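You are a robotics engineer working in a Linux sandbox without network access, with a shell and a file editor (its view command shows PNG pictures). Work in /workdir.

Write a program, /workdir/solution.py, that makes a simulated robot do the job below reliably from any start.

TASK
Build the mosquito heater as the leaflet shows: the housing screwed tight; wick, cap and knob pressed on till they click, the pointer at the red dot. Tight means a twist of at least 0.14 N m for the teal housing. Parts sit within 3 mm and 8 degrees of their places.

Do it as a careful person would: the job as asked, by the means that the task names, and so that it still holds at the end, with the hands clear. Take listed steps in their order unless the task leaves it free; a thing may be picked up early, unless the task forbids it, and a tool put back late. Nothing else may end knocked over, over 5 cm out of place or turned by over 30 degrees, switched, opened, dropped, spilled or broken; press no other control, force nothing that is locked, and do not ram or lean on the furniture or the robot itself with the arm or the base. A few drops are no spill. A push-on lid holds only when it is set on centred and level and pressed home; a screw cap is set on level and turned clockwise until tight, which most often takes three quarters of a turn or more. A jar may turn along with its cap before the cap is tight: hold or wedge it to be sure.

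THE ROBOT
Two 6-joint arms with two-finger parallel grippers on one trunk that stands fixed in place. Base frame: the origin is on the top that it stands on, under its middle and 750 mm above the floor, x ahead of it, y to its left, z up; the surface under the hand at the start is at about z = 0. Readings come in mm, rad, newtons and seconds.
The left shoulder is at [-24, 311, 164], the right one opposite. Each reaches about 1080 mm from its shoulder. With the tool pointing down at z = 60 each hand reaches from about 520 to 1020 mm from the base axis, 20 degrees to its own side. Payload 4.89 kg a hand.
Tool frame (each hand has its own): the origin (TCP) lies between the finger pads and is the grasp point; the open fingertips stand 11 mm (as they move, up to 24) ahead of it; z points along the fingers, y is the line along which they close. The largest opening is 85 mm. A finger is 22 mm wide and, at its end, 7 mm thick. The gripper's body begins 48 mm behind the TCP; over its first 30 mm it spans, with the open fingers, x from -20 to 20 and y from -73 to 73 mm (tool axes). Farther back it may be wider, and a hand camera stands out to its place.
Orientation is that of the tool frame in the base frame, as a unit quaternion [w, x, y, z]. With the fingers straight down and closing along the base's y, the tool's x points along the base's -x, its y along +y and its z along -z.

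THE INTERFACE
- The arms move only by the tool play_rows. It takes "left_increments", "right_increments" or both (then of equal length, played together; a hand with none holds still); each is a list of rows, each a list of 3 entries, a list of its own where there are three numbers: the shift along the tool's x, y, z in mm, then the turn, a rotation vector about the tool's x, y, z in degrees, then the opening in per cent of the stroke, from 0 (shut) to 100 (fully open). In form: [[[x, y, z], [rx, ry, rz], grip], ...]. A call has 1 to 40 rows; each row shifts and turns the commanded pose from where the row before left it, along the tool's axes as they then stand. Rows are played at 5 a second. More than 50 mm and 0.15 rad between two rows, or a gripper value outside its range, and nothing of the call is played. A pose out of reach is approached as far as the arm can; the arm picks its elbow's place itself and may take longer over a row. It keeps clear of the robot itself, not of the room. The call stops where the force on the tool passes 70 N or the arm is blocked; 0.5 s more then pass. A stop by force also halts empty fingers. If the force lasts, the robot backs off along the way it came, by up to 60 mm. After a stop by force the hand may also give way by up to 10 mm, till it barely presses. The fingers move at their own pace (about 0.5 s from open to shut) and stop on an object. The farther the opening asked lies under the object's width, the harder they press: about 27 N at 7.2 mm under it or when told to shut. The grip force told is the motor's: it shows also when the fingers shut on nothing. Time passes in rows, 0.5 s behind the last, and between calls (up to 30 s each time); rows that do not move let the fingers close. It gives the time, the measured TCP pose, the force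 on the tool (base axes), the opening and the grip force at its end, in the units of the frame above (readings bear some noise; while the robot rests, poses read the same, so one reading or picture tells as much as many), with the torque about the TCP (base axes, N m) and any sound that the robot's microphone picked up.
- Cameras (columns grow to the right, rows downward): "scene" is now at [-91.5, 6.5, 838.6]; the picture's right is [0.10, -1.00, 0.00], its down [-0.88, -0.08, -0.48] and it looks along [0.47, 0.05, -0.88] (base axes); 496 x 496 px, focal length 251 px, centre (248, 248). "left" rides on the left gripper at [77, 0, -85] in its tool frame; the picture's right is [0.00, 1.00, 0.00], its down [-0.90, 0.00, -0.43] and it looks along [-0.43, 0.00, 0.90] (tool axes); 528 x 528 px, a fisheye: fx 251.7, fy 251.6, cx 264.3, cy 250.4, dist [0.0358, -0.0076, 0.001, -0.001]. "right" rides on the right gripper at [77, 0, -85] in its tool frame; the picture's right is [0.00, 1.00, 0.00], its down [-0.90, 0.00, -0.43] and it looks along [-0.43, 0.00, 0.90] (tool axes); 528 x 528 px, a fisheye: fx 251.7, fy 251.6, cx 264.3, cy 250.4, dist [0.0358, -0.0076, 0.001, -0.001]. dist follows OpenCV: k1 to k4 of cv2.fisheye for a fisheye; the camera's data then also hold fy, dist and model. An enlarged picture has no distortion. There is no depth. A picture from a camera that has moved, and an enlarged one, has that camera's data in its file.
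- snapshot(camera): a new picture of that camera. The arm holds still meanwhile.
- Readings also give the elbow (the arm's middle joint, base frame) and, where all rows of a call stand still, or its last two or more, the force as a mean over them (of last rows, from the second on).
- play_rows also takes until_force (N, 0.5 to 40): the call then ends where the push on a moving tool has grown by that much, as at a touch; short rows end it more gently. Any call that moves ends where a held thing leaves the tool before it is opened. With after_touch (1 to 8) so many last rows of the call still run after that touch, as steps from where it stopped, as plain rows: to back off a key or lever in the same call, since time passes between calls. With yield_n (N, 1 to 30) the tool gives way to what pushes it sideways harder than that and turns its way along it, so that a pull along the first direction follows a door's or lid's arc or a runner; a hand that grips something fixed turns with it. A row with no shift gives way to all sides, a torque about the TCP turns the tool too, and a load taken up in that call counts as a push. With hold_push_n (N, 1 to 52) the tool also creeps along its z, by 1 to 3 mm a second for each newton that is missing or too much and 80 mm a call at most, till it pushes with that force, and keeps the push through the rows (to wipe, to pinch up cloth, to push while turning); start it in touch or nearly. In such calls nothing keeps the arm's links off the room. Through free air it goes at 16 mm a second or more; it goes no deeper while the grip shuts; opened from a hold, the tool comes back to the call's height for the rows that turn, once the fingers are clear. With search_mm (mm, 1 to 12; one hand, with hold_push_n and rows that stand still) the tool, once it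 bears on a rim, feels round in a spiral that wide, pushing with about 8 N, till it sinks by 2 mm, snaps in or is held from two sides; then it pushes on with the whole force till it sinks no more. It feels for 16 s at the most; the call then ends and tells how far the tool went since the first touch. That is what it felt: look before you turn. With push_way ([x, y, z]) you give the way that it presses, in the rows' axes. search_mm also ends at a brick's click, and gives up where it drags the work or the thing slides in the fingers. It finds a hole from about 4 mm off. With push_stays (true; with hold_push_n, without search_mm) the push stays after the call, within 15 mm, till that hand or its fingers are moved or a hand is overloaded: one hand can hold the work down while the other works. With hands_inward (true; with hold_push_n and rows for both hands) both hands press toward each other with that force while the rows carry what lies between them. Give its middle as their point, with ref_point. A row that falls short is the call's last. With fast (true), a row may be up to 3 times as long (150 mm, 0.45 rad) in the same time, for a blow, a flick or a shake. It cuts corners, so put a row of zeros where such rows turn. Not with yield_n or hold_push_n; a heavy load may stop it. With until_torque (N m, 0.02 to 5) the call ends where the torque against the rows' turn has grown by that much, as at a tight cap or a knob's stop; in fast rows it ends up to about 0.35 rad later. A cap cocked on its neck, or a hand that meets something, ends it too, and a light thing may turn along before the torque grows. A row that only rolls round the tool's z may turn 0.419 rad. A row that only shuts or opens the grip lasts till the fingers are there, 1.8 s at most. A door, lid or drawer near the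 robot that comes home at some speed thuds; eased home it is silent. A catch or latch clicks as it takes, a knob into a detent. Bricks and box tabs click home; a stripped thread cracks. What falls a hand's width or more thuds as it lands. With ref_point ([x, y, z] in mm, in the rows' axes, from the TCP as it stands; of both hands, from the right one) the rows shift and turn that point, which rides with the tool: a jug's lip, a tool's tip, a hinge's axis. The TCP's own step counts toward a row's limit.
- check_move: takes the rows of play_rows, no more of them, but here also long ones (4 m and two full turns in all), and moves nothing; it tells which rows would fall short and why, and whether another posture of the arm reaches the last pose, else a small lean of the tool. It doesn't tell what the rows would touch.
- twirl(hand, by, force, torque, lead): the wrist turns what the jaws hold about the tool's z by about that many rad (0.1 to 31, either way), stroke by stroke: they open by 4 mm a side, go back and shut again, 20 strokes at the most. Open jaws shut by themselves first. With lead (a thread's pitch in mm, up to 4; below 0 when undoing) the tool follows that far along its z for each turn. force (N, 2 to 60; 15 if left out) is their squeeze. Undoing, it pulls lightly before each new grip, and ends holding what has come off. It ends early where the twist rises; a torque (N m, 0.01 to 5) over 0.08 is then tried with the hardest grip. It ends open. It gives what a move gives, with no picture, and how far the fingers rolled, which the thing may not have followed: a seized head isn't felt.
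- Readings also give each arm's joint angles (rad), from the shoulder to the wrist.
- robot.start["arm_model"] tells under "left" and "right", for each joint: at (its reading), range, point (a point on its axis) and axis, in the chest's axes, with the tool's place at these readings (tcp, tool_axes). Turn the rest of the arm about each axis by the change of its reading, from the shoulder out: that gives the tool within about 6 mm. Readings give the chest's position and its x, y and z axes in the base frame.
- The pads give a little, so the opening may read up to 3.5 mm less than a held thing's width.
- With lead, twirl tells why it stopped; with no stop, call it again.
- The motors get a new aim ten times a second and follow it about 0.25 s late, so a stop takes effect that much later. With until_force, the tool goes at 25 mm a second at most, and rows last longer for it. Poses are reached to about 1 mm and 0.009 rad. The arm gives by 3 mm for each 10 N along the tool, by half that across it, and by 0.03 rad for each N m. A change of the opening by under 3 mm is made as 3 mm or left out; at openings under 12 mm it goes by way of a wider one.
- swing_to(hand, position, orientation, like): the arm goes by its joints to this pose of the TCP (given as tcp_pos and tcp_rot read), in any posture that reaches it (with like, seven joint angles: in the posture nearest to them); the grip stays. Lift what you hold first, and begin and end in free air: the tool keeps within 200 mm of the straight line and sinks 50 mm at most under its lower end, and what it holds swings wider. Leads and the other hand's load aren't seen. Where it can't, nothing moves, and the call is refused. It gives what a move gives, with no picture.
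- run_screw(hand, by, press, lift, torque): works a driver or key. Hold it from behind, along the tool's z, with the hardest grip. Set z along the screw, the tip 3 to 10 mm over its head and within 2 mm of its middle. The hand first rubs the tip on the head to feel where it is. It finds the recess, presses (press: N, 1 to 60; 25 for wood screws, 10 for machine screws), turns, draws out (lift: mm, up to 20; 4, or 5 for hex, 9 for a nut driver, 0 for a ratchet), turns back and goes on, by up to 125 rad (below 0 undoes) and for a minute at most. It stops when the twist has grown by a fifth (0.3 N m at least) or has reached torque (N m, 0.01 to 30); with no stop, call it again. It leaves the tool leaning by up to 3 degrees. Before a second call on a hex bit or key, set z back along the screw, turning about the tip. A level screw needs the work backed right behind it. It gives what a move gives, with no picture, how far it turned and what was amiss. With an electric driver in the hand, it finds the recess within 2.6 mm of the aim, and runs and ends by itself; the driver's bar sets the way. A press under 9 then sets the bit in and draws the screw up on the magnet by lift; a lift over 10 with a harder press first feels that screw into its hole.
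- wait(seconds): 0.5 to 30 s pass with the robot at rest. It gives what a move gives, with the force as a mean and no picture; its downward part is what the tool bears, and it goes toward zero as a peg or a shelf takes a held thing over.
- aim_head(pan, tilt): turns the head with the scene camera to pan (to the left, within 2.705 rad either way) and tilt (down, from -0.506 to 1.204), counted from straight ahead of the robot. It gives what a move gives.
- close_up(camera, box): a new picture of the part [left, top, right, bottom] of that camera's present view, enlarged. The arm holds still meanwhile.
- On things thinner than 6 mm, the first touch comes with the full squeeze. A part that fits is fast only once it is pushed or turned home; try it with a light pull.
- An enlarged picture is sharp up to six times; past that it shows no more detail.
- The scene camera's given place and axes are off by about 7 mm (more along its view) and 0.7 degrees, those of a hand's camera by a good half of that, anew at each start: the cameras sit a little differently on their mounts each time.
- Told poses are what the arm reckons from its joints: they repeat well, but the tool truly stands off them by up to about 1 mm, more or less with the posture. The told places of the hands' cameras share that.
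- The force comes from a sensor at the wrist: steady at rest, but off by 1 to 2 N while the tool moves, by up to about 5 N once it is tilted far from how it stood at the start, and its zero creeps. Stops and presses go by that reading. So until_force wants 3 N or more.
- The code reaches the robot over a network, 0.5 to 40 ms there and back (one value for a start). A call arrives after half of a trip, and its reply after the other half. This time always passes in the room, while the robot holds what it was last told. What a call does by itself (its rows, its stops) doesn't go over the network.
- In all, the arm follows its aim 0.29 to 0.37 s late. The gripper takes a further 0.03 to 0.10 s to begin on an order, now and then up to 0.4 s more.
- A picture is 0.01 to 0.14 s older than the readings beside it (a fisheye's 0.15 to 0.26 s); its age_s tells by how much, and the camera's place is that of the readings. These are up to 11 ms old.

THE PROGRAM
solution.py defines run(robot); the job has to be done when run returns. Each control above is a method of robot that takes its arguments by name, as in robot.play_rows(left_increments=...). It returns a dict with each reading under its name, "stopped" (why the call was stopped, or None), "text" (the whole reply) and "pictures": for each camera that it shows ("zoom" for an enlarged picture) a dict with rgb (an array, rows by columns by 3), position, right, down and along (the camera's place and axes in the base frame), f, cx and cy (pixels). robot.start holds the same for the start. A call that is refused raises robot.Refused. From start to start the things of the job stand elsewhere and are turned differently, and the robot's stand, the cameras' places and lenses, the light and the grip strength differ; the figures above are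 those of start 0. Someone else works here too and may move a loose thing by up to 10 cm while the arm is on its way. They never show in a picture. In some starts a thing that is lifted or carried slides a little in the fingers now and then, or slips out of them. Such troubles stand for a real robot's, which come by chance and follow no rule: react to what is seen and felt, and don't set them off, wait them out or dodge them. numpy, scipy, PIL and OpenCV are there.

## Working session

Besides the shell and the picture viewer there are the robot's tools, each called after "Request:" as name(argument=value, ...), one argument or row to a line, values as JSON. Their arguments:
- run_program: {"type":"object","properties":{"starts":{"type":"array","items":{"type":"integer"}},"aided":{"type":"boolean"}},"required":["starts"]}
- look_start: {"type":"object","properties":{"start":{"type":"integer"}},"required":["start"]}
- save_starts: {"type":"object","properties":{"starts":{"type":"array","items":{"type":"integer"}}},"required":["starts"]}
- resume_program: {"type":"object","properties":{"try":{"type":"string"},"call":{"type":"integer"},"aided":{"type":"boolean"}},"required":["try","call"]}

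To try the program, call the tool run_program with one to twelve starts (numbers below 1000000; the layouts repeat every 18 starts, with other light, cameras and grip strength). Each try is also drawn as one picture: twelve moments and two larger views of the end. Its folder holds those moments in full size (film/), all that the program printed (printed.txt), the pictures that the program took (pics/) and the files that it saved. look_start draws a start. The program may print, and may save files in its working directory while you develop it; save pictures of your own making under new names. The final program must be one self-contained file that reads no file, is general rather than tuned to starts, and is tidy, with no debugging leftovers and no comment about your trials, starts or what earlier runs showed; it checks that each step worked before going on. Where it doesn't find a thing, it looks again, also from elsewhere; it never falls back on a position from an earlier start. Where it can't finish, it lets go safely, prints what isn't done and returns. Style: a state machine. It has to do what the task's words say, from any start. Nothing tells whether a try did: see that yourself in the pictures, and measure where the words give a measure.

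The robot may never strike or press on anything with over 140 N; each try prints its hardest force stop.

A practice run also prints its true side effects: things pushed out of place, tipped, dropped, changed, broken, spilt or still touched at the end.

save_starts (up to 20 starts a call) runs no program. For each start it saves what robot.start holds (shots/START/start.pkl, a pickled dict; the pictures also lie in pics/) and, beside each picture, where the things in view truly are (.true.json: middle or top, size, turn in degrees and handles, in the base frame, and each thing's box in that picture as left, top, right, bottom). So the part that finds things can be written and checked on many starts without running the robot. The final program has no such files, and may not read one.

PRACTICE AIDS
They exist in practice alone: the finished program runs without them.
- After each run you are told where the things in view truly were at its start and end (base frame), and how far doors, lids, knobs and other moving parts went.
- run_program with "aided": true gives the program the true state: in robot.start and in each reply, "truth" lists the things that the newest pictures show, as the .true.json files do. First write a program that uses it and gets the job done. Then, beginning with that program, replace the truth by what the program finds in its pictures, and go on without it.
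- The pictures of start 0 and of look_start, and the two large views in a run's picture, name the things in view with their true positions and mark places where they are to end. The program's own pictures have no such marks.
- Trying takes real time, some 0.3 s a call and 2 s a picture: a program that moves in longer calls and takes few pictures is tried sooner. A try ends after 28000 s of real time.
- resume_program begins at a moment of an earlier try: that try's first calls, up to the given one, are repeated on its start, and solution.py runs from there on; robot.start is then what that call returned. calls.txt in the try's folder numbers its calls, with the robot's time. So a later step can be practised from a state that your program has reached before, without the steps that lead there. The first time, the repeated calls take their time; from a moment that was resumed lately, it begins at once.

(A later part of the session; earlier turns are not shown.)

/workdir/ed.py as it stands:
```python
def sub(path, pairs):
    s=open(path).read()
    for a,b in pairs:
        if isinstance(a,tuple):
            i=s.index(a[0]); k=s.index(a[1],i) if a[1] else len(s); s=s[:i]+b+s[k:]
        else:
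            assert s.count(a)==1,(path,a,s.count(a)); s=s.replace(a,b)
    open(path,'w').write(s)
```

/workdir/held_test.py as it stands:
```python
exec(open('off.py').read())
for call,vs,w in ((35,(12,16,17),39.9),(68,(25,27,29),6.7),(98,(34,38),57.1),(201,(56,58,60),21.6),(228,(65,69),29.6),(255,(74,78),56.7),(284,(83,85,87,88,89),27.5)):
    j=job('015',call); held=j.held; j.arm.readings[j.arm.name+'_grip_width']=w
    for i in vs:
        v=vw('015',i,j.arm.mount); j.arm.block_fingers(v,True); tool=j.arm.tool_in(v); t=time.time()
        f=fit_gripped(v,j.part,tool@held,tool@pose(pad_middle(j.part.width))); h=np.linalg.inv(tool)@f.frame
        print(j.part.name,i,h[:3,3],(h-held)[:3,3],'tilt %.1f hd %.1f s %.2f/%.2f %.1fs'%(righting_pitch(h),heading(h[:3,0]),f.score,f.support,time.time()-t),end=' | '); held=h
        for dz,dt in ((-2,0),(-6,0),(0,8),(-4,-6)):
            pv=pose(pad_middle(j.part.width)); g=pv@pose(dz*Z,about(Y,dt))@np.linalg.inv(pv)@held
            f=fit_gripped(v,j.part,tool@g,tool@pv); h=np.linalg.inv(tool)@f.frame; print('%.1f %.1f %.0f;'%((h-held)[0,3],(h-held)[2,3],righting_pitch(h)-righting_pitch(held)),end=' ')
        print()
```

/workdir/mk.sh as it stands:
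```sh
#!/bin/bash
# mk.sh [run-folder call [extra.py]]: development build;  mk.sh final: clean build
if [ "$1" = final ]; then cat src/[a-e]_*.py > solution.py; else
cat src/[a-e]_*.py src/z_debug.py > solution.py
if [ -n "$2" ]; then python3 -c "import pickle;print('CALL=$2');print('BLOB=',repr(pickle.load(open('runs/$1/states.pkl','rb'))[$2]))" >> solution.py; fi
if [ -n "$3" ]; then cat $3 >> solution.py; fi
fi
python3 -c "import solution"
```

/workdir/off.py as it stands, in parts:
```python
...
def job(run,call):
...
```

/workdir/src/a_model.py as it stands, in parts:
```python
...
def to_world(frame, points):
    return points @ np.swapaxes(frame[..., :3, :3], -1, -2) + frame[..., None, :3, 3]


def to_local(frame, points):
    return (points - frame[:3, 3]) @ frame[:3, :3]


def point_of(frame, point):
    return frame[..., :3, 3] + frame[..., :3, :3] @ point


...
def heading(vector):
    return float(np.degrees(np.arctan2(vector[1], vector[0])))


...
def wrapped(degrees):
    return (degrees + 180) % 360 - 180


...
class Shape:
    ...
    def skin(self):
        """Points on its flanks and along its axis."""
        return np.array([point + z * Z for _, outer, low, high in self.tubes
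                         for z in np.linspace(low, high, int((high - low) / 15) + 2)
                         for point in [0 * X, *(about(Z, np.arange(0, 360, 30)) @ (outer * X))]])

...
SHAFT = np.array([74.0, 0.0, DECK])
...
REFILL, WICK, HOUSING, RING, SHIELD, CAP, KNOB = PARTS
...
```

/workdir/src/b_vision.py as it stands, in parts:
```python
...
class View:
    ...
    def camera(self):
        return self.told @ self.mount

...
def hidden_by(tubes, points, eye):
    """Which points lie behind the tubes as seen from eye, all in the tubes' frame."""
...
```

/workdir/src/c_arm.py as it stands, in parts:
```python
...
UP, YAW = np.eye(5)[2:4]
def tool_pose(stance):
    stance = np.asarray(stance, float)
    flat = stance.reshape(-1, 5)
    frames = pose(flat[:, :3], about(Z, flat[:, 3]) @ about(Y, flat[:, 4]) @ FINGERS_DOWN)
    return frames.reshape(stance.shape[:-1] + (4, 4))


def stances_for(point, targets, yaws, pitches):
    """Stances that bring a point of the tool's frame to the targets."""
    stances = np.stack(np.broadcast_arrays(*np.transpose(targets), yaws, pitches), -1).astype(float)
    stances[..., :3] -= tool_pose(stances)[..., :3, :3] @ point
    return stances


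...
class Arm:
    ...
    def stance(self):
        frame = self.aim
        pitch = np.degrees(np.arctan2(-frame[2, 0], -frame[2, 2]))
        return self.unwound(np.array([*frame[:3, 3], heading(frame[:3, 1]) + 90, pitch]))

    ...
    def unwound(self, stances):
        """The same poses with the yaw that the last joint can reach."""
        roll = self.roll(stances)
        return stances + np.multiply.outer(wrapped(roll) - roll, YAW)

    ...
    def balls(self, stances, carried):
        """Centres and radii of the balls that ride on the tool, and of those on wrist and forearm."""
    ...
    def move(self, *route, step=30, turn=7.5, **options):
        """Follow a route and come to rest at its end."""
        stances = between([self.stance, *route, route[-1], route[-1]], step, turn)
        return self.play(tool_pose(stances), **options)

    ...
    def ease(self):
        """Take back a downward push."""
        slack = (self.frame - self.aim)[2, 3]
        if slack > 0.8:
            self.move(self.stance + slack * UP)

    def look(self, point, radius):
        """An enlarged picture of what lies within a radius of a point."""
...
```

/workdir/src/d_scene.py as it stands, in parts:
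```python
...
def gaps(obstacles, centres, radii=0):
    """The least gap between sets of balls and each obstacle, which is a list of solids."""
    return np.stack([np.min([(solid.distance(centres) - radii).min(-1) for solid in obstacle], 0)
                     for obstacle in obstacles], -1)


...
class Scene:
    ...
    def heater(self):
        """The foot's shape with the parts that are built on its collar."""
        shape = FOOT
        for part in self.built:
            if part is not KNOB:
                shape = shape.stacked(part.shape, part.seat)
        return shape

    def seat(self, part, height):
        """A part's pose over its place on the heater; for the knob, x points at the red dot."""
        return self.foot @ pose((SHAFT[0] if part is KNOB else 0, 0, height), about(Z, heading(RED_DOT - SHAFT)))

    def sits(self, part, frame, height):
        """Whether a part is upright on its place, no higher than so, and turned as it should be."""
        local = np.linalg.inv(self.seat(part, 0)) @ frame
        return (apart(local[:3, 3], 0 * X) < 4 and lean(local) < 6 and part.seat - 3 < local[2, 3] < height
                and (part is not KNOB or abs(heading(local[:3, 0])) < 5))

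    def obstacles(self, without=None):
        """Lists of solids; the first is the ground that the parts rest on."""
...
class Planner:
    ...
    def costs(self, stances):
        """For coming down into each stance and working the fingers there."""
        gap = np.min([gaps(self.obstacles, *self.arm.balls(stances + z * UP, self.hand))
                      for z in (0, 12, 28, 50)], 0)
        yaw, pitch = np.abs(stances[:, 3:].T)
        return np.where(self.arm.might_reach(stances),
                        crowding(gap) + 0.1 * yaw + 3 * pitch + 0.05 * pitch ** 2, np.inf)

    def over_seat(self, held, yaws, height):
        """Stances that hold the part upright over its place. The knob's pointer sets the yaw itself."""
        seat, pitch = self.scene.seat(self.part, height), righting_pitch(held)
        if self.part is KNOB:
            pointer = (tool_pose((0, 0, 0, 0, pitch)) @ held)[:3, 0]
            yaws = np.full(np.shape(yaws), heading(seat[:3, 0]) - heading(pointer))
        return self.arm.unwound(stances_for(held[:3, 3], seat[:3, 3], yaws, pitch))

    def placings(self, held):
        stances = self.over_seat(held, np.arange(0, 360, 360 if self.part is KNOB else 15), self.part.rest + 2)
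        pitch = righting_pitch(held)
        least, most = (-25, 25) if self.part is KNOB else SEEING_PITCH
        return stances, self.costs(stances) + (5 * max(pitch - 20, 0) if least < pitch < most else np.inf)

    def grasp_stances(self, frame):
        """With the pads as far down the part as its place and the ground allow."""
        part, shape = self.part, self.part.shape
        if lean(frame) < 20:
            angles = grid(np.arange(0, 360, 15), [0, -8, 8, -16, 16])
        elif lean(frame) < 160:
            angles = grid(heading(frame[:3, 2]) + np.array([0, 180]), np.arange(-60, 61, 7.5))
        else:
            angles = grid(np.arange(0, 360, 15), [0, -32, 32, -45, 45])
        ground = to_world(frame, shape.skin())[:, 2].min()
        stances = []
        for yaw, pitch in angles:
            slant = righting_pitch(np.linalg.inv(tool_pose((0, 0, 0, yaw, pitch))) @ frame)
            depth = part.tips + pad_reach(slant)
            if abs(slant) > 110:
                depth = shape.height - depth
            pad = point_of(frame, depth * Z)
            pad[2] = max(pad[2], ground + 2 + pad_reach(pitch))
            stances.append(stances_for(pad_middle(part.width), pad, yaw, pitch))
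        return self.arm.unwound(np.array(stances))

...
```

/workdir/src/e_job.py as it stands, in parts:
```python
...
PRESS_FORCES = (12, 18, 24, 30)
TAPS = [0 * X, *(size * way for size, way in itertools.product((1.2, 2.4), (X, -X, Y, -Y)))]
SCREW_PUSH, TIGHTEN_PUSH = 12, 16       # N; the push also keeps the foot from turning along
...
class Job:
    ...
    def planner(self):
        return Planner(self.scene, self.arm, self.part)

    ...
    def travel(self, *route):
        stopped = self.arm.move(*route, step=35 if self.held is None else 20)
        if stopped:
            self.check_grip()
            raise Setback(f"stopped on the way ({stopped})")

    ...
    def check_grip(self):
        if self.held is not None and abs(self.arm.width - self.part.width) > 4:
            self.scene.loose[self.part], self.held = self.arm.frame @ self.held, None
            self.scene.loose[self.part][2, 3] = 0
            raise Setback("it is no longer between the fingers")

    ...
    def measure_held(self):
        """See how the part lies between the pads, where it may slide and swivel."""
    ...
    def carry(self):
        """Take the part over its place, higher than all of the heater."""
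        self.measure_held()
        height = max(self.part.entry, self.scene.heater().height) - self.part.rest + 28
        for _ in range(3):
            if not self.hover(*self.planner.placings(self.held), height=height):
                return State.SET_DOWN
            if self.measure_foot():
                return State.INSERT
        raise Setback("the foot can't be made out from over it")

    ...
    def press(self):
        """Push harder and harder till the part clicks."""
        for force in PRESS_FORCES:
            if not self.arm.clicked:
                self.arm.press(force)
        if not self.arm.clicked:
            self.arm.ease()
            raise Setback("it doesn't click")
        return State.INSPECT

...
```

```bash
cd /workdir && python3 - <<'E'
from off import *
np.set_printoptions(precision=0,linewidth=220)
for run,call in (('018_start13',298),('018_start5',391),('018_start10',263),('018_start4',265),('018_start16',364)):
    j=job(run,call); p=j.planner; seat=j.scene.seat(KNOB,27.5)
    h=heading(-j.scene.foot[:3,0]); rel=np.arange(-180,180,10)
    st=j.arm.unwound(stances_for(j.held[:3,3],seat[:3,3],h+rel,0))
    c=p.costs(st); g=np.min([gaps(p.obstacles[1:],*j.arm.balls(st+z*UP,p.hand[p.hand[:,2]<-10])) for z in (0,12,28,50)],0).min(1)
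    eyes=to_local(j.scene.foot,point_of(tool_pose(st),(j.arm.camera@j.arm.mount)[:3,3]))
    hid=hidden_by(j.scene.heater().tubes,np.broadcast_to(SHAFT+KNOB.shape.skin(),(len(st),len(KNOB.shape.skin()),3)),eyes[:,None]).mean(1)
    print(run,j.arm.base); print(' '.join('%d:%.0f/%.0f%s'%(r,a,b,'H%.0f'%(100*x) if x else '') for r,a,b,x in zip(rel,c,g,hid) if np.isfinite(a)))
E
```

```text
018_start13 [ 60. 420.]
-180:261/2 -140:79/11 -130:154/3 -50:169/2 -40:119/9 -30:182/5 -20:232/3H100 -10:247/2H100 0:245/2H100 10:241/2H100 20:123/8H54 30:86/10 40:87/11 50:178/2 130:175/3 140:141/8 150:204/5 160:252/3 170:265/2
018_start5 [ 60. 420.]
-180:245/2 -170:103/10 -130:158/3 -50:173/2 -40:150/6 -30:262/1 0:231/2H100 10:87/9H100 20:71/9H100 30:72/11 40:73/11 50:174/2 130:186/3 140:175/5 150:289/1
018_start10 [ 60. 420.]
-180:151/9 -170:112/9 -130:154/3 -50:168/2 -40:129/9 -30:209/4 -20:205/4H100 -10:219/4H100 0:136/7H100 10:94/7H100 20:95/7H100 30:96/9 40:97/10 50:177/2 130:172/3 140:157/8 150:243/3 160:235/4 170:246/3
018_start4 [ 60. 420.]
-180:234/4 -170:233/4 -160:240/3 -50:159/2 -40:83/11 -30:86/10 -20:129/7H100 -10:181/5H100 0:215/4H100 10:213/4H100 20:220/4H98 30:206/4 40:163/7 50:191/2 130:178/2 140:101/11 150:104/10 160:148/8 170:201/5
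018_start16 [ 60. 420.]
-180:92/10 -170:93/10 -130:161/3 -50:161/2 -40:70/11 -30:71/11 -20:72/8H62 -10:73/8H100 0:74/8H100 10:75/8H100 20:76/8H100 30:77/10 40:78/11 50:171/2 130:177/3 140:88/11 150:89/10 160:90/10 170:91/10
```

```bash
cd /workdir && for s in 13 16 10 4 5 6; do echo == $s; awk '/^SCREW/,/^FIND ring/' runs/018_start$s/printed.txt | grep -v "^FIND\|^SCREW\|^INSPECT" | sed -E 's/stopped in row.*/STOP/; s/ +#[0-9]+ r \[[-0-9.]+, [-0-9.]+, ([-0-9.]+)\] F/\1/; s/ w [0-9.]+ [0-9.]+//; s/ +v[0-9]+ loose housing/H/; s/lean.*//' | tr '\n' '|' | tr -s ' '; echo; grep "foot True" runs/018_start$s/printed.txt | sed -E 's/.*v([0-9]+) foot.*hd ([-0-9.]+).*/\1:\2/' | tr '\n' ' '; echo; done
```

```text
== 13
H [132.9 48.22 30.69] |95.7 [-0.7, -3.3, 11.3] Tz 0.01 12|93.8 [-1.9, 0.2, 9.8] Tz 0.03 12 0.1|93.6 [-0.6, 0.5, 12.8] Tz 0.04 12 0.1|H [133.03 48.13 28.39] |93.3 [-0.8, -2.8, 11.1] Tz -0.01 12|91.1 [-1.7, -1.7, 12.3] Tz 0.02 12 0.1|90.9 [-1.2, -1.1, 12.8] Tz 0.03 12 0.1|H [133.42 47.64 26.33] |90.9 [-0.5, -3.2, 10.9] Tz 0.0 12|89.1 [1.1, 0.1, 0.1] Tz -0.04 12 0.1 STOP|89.1 [-1.2, -4.9, 16.1] Tz -0.05 16|89.0 [-0.6, -4.8, 16.5] Tz 0.21 16|89.0 [-1.1, -4.6, 16.6] Tz 0.23 16|88.9 [-1.0, -4.7, 16.1] Tz 0.24 16|89.0 [-0.7, 0.3, 16.0] Tz 0.53 16|H [133.08 48.86 24.5 ] |
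10:-84.9 11:-85.0 16:-85.1 18:-85.1 25:-85.0 27:-85.0 34:-85.2 36:-85.2 51:-86.6 53:-86.6 60:-86.6 62:-86.6 69:-86.6 71:-86.6 78:-86.6 86:-86.6 
== 16
H [132.49 -37.85 30.36] |96.2 [-2.3, -3.1, 11.4] Tz 0.01 12|93.9 [1.1, -2.8, 11.1] Tz 0.05 12 0.1|93.7 [0.8, -3.7, 10.9] Tz 0.06 12 0.1|H [133.75 -38.49 28.18] |92.5 [-2.5, -3.5, 11.6] Tz 0.01 12|90.9 [-1.2, -1.6, 12.1] Tz 0.05 12 0.1|90.7 [-1.3, -2.8, 12.9] Tz 0.05 12 0.1|H [133.75 -39.32 26.08] |91.1 [-2.2, -0.2, 10.7] Tz 0.01 12|89.6 [-1.2, 1.3, 1.1] Tz -0.1 12 0.1 STOP|89.4 [-3.4, -2.7, 15.1] Tz -0.1 16|89.3 [-2.3, -2.2, 15.1] Tz 0.19 16|89.3 [-2.5, -2.3, 14.8] Tz 0.23 16|89.2 [-2.6, -1.9, 14.5] Tz 0.27 16|89.2 [-2.6, -3.1, 17.8] Tz 0.29 16|89.1 [-5.6, -0.3, 17.4] Tz 0.5 16|H [134.73 -38.28 24.36] |
15:-93.8 17:-93.8 24:-93.9 26:-93.8 33:-93.8 35:-93.8 50:-99.2 52:-99.2 59:-99.2 61:-99.2 68:-99.2 70:-99.1 77:-99.2 95:-99.1 106:-99.1 
== 10
H [134.66 22.67 30.56] |95.9 [-1.7, -3.4, 11.6] Tz 0.02 12|93.6 [0.3, -3.5, 10.5] Tz 0.04 12 0.1|93.4 [-2.8, -3.8, 11.7] Tz 0.04 12 0.1|H [135.45 21.88 28.41] |93.2 [-1.8, -2.3, 11.3] Tz 0.0 12|91.1 [-1.3, -2.5, 11.3] Tz 0.04 12 0.1|90.9 [-2.0, -2.6, 10.8] Tz 0.05 12 0.1|H [135.63 21.43 26.15] |91.1 [-1.5, -2.4, 11.5] Tz 0.0 12|89.3 [-0.4, -0.5, 0.7] Tz -0.11 12 0.1 STOP|89.3 [-1.8, -4.0, 14.5] Tz -0.12 16|89.3 [-1.8, -4.1, 14.8] Tz 0.15 16|89.2 [-2.7, -4.6, 16.9] Tz 0.2 16|89.2 [-1.9, -3.7, 14.1] Tz 0.26 16|89.1 [-2.2, -4.5, 16.4] Tz 0.28 16|89.0 [-2.6, -2.5, 16.9] Tz 0.47 16|H [136.04 21.53 24.41] |
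13:-89.9 15:-90.0 22:-90.3 24:-90.2 31:-90.2 33:-90.2 50:-93.4 52:-93.4 59:-93.4 61:-93.5 68:-93.4 70:-93.4 77:-93.2 
== 4
H [154.72 70.74 30.45] |95.8 [0.1, -3.9, 13.0] Tz 0.0 12|93.9 [-1.5, -4.6, 12.2] Tz 0.04 12 0.1|93.7 [-1.2, -3.7, 10.3] Tz 0.04 12 0.1|H [154.78 70.93 28.23] |92.6 [-1.8, -1.2, 12.2] Tz -0.01 12|90.5 [1.6, -4.6, 12.2] Tz 0.03 12 0.1|90.3 [1.3, -3.9, 11.2] Tz 0.04 12 0.1|H [154.98 71.26 25.93] |90.0 [-0.9, -3.8, 12.9] Tz -0.01 12|88.3 [0.5, 0.8, -0.5] Tz -0.08 12 0.1 STOP|88.2 [-1.3, -4.2, 15.4] Tz -0.03 16|88.2 [-1.3, -5.5, 18.0] Tz 0.18 16|88.1 [-1.3, -4.8, 15.5] Tz 0.22 16|88.1 [-1.5, -4.8, 15.6] Tz 0.24 16|88.1 [-1.0, -1.2, 14.6] Tz 0.47 16|88.1 [-0.2, -1.4, 5.3] Tz 0.23|H [154.38 72.6 24.16] |
16:-103.4 18:-103.3 25:-103.2 27:-103.2 34:-103.3 36:-103.3 51:-102.7 53:-102.7 60:-102.7 62:-102.7 69:-102.7 71:-102.7 78:-102.7 
== 5
H [135.29 26.57 30.51] |96.8 [-0.4, -3.1, 12.1] Tz 0.0 12|94.8 [-0.5, -2.2, 11.7] Tz 0.04 12 0.1|94.6 [-1.3, -3.3, 11.3] Tz 0.03 12 0.1|H [136.41 26.59 28.62] |93.8 [-1.3, -3.3, 11.2] Tz -0.01 12|91.6 [-0.4, 3.5, 12.2] Tz 0.04 12 0.1|91.3 [-2.0, 2.8, 12.1] Tz 0.02 12 0.1|H [137.7 25.79 26.2 ] |91.3 [-1.3, -3.8, 13.9] Tz 0.02 12|89.7 [-0.5, -0.8, 0.3] Tz -0.11 12 0.1 STOP|89.7 [-2.4, -5.0, 16.1] Tz -0.1 16|89.6 [-1.1, -4.8, 16.8] Tz 0.19 16|89.6 [-1.2, -4.3, 14.8] Tz 0.22 16|89.5 [-1.2, -4.3, 17.2] Tz 0.23 16|89.5 [-4.8, 0.1, 16.9] Tz 0.47 16|H [137.57 25.85 24.25] |
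9:-89.4 10:-89.4 15:-89.5 17:-89.5 24:-89.3 26:-89.3 33:-89.3 35:-89.4 50:-94.6 52:-94.6 59:-94.6 61:-94.7 68:-94.6 70:-94.6 80:-94.6 92:-94.9 104:-95.1 116:-95.2 
== 6
H [126.58 10.74 30.32] |96.1 [-1.9, -3.2, 11.2] Tz 0.02 12|94.0 [-1.5, 0.7, 10.1] Tz 0.03 12 0.1|93.7 [-1.8, 0.0, 13.0] Tz 0.05 12 0.1|H [126.55 11.45 28.22] |92.9 [-2.0, -3.0, 11.0] Tz -0.01 12|91.0 [-2.4, 0.4, 9.9] Tz 0.04 12 0.1|90.8 [-1.6, 0.4, 10.2] Tz 0.03 12 0.1|H [126.82 11.54 26.21] |90.3 [-1.7, -3.2, 11.4] Tz -0.01 12|89.5 [2.0, -4.0, 11.1] Tz 0.04 12 0.1|H [127.12 11.92 25.47] |89.6 [-1.2, -3.0, 11.1] Tz -0.01 12|88.9 [-0.4, 0.3, 0.6] Tz -0.11 12 0.1 STOP|88.8 [-1.9, -3.5, 14.3] Tz -0.11 16|H [126.64 12.35 24.91] |89.6 [-2.5, -4.3, 13.6] Tz -0.01 16|89.5 [-2.1, -4.3, 16.5] Tz 0.14 16|89.5 [-2.3, -4.4, 16.3] Tz 0.2 16|89.4 [-2.6, -4.7, 16.7] Tz 0.24 16|89.4 [-2.5, -4.5, 16.2] Tz 0.23 16|89.4 [-3.6, -1.5, 15.7] Tz 0.37 16|H [126.92 12.86 23.87] |
13:-90.3 15:-90.3 22:-90.4 24:-90.4 31:-90.5 33:-90.4 50:-93.1 52:-93.1 59:-93.1 61:-93.1 68:-93.1 70:-93.1 77:-93.2 91:-93.1 104:-92.9 
```

```bash
cd /workdir && python3 - <<'E'
from ed import sub
sub('src/d_scene.py',[
('''    def placings(self, held):''','''    def blinded(self, stances, held):
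        """Whether the heater stands between the camera and the held knob."""
        tools = np.linalg.inv(self.scene.foot) @ tool_pose(stances)
        eyes = (tools @ self.arm.camera @ self.arm.mount)[..., None, :3, 3]
        skin = to_world(tools @ held, 1.2 * KNOB.shape.skin())
        return (self.part is KNOB) & hidden_by(self.scene.heater().tubes, skin, eyes).any(-1)

    def placings(self, held):'''),
('''        return stances, self.costs(stances) + (5 * max(pitch - 20, 0) if least < pitch < most else np.inf)
''','''        steepness = 5 * max(pitch - 20, 0) if least < pitch < most else np.inf
        return stances, self.costs(stances) + steepness + 200 * self.blinded(stances, held)
'''),
('abs(heading(local[:3, 0])) < 5))','abs(heading(local[:3, 0])) < 7))'),
])
sub('src/e_job.py',[
('''        part, shape = self.part, self.part.shape
        view = self.arm.look(''','''        if self.planner.blinded(self.arm.stance, self.held):
            return
        part, shape = self.part, self.part.shape
        view = self.arm.look('''),
('''        self.measure_held()
        arm.move(self.target - 6 * UP''','''        self.check_grip()
        arm.move(self.target - 6 * UP'''),
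('TAPS = [0 * X, *(','TAPS = [0 * X, 0 * X, *('),
('''        """Push harder and harder till the part clicks."""
        for force in PRESS_FORCES:
            if not self.arm.clicked:
                self.arm.press(force)
        if not self.arm.clicked:
            self.arm.ease()
''','''        """Push harder and harder till the part clicks; the knob's pointer is set right first."""
        arm = self.arm
        if self.part is KNOB and not arm.clicked:
            turn = wrapped(self.over_seat(KNOB.rest)[3] - arm.stance[3])
            if abs(turn) > 1.5:
                arm.move(arm.stance + turn * YAW, turn=2)
        for force in PRESS_FORCES:
            if not arm.clicked:
                arm.press(force)
        if not arm.clicked:
            arm.ease()
'''),
])
E
./mk.sh && python3 held_test.py
```

```text
refill 12 [-0.21  0.13 41.14] [-0.13  0.13 -0.  ] tilt -0.4 hd -44.9 s 0.54/0.99 1.0s | 0.2 -0.2 0; 0.2 -0.2 0; -0.0 -0.0 -0; 0.1 -0.3 -0; 
refill 16 [-0.11  0.09 41.14] [ 0.1  -0.04  0.  ] tilt -0.3 hd -44.9 s 0.57/0.99 0.9s | 0.2 -0.2 0; 0.2 -0.2 0; 0.0 0.0 0; 0.1 -0.3 -0; 
refill 17 [ 0.19  0.09 41.14] [ 0.29 -0.    0.  ] tilt 0.0 hd -44.9 s 0.57/0.98 0.9s | 0.1 -0.2 0; 0.1 -0.2 0; 0.1 -0.0 0; -0.1 -0.3 -0; 
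wick 25 [ 0.28  0.2  81.27] [0.5 0.2 0. ] tilt 0.4 hd 0.0 s 0.43/0.91 0.7s | 0.1 -0.2 -0; 0.2 -0.2 -0; 0.0 0.0 -0; 4.0 9.5 11; 
wick 27 [ 0.29  0.16 81.27] [ 0.01 -0.04  0.  ] tilt 0.4 hd 0.0 s 0.46/0.91 0.6s | 0.2 -0.3 0; 0.1 -0.1 0; 0.0 -0.0 0; 0.5 -1.3 -0; 
wick 29 [ 0.38  0.15 81.27] [ 0.09 -0.01 -0.  ] tilt 0.5 hd 0.0 s 0.44/0.95 0.6s | 0.1 -0.1 0; 0.1 -0.1 0; 0.0 -0.0 0; 0.6 -1.5 -1; 
housing 34 [ 0.77  0.05 66.11] [0.43 0.05 0.18] tilt 0.0 hd 0.2 s 0.53/0.93 1.2s | 0.0 -0.0 0; 0.0 -0.0 0; -0.3 0.0 -0; -0.3 0.0 -0; 
housing 38 [ 0.49  0.08 66.11] [-0.28  0.03  0.  ] tilt -0.2 hd 0.2 s 0.53/0.95 1.2s | 0.0 -0.0 0; -0.0 -0.0 0; -0.0 0.0 -0; -0.0 -0.0 -0; 
ring 56 [-0.24 -0.29 27.22] [-0.09 -0.29  0.  ] tilt 0.1 hd 30.2 s 0.59/0.98 0.9s | 0.1 -0.1 0; 0.1 -0.1 0; 0.2 0.0 1; 0.1 -0.1 0; 
ring 58 [-0.25 -0.29 27.22] [-0.01  0.   -0.  ] tilt 0.0 hd 30.2 s 0.59/0.94 0.8s | 0.1 -0.1 0; 0.1 -0.1 0; 0.1 0.0 0; 0.1 -0.1 0; 
ring 60 [-0.24 -0.29 27.22] [0. 0. 0.] tilt 0.0 hd 30.2 s 0.60/0.97 0.8s | 0.1 -0.2 0; 0.1 -0.2 0; 0.1 0.0 0; 0.2 -0.2 0; 
shield 65 [-0.48 -0.23 27.17] [-0.51 -0.23  0.  ] tilt -0.2 hd 30.1 s 0.56/0.94 1.1s | 0.4 -0.5 0; 0.4 -0.5 0; -0.0 -0.0 -0; 0.7 -0.7 0; 
shield 69 [-0.48 -0.24 27.17] [-0.   -0.01 -0.  ] tilt -0.3 hd 30.1 s 0.65/0.98 1.0s | 0.4 -0.5 0; 0.4 -0.5 0; -0.0 -0.0 -0; 0.7 -0.7 0; 
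cap 74 [ 0.34 -0.28 25.14] [ 0.2  -0.28 -0.  ] tilt 0.2 hd 30.3 s 0.58/0.99 0.7s | -0.1 0.1 -0; -0.1 0.1 -0; 0.0 -0.0 0; -0.1 0.1 -0; 
cap 78 [ 0.35 -0.26 25.14] [ 0.01  0.02 -0.  ] tilt 0.2 hd 30.3 s 0.67/1.00 0.5s | -0.0 0.0 0; -0.0 0.0 0; 0.0 0.0 -0; -0.0 0.0 -0; 
knob 83 [-4.69 -0.17 27.84] [-0.28 -0.17  0.02] tilt -15.9 hd -37.2 s 0.69/0.97 0.7s | -0.6 0.8 0; -0.6 0.8 0; -0.1 -0.0 -0; -3.7 2.5 -6; 
knob 85 [-4.88 -0.25 27.75] [-0.19 -0.07 -0.09] tilt -16.9 hd -37.6 s 0.73/1.00 0.7s | -0.4 0.6 0; -0.4 0.6 0; -0.0 -0.0 -0; -0.4 0.6 -0; 
knob 87 [-4.88 -0.2  27.76] [-0.    0.05  0.  ] tilt -16.9 hd -37.8 s 0.70/1.00 0.5s | -0.2 0.3 -0; -0.2 0.3 -0; 0.0 0.0 0; -0.3 0.3 -0; 
knob 88 [-4.8  -0.19 27.79] [0.08 0.01 0.04] tilt -16.5 hd -37.6 s 0.64/0.96 0.5s | -0.2 0.3 0; -0.2 0.3 0; 0.1 0.0 0; -3.7 2.5 -6; 
knob 89 [-6.96 -0.24 26.49] [-2.16 -0.06 -1.31] tilt -28.3 hd -28.0 s 0.68/1.00 0.7s | -2.2 1.6 -3; -2.2 1.6 -3; 1.2 0.5 5; 0.7 -2.3 -6; 
```

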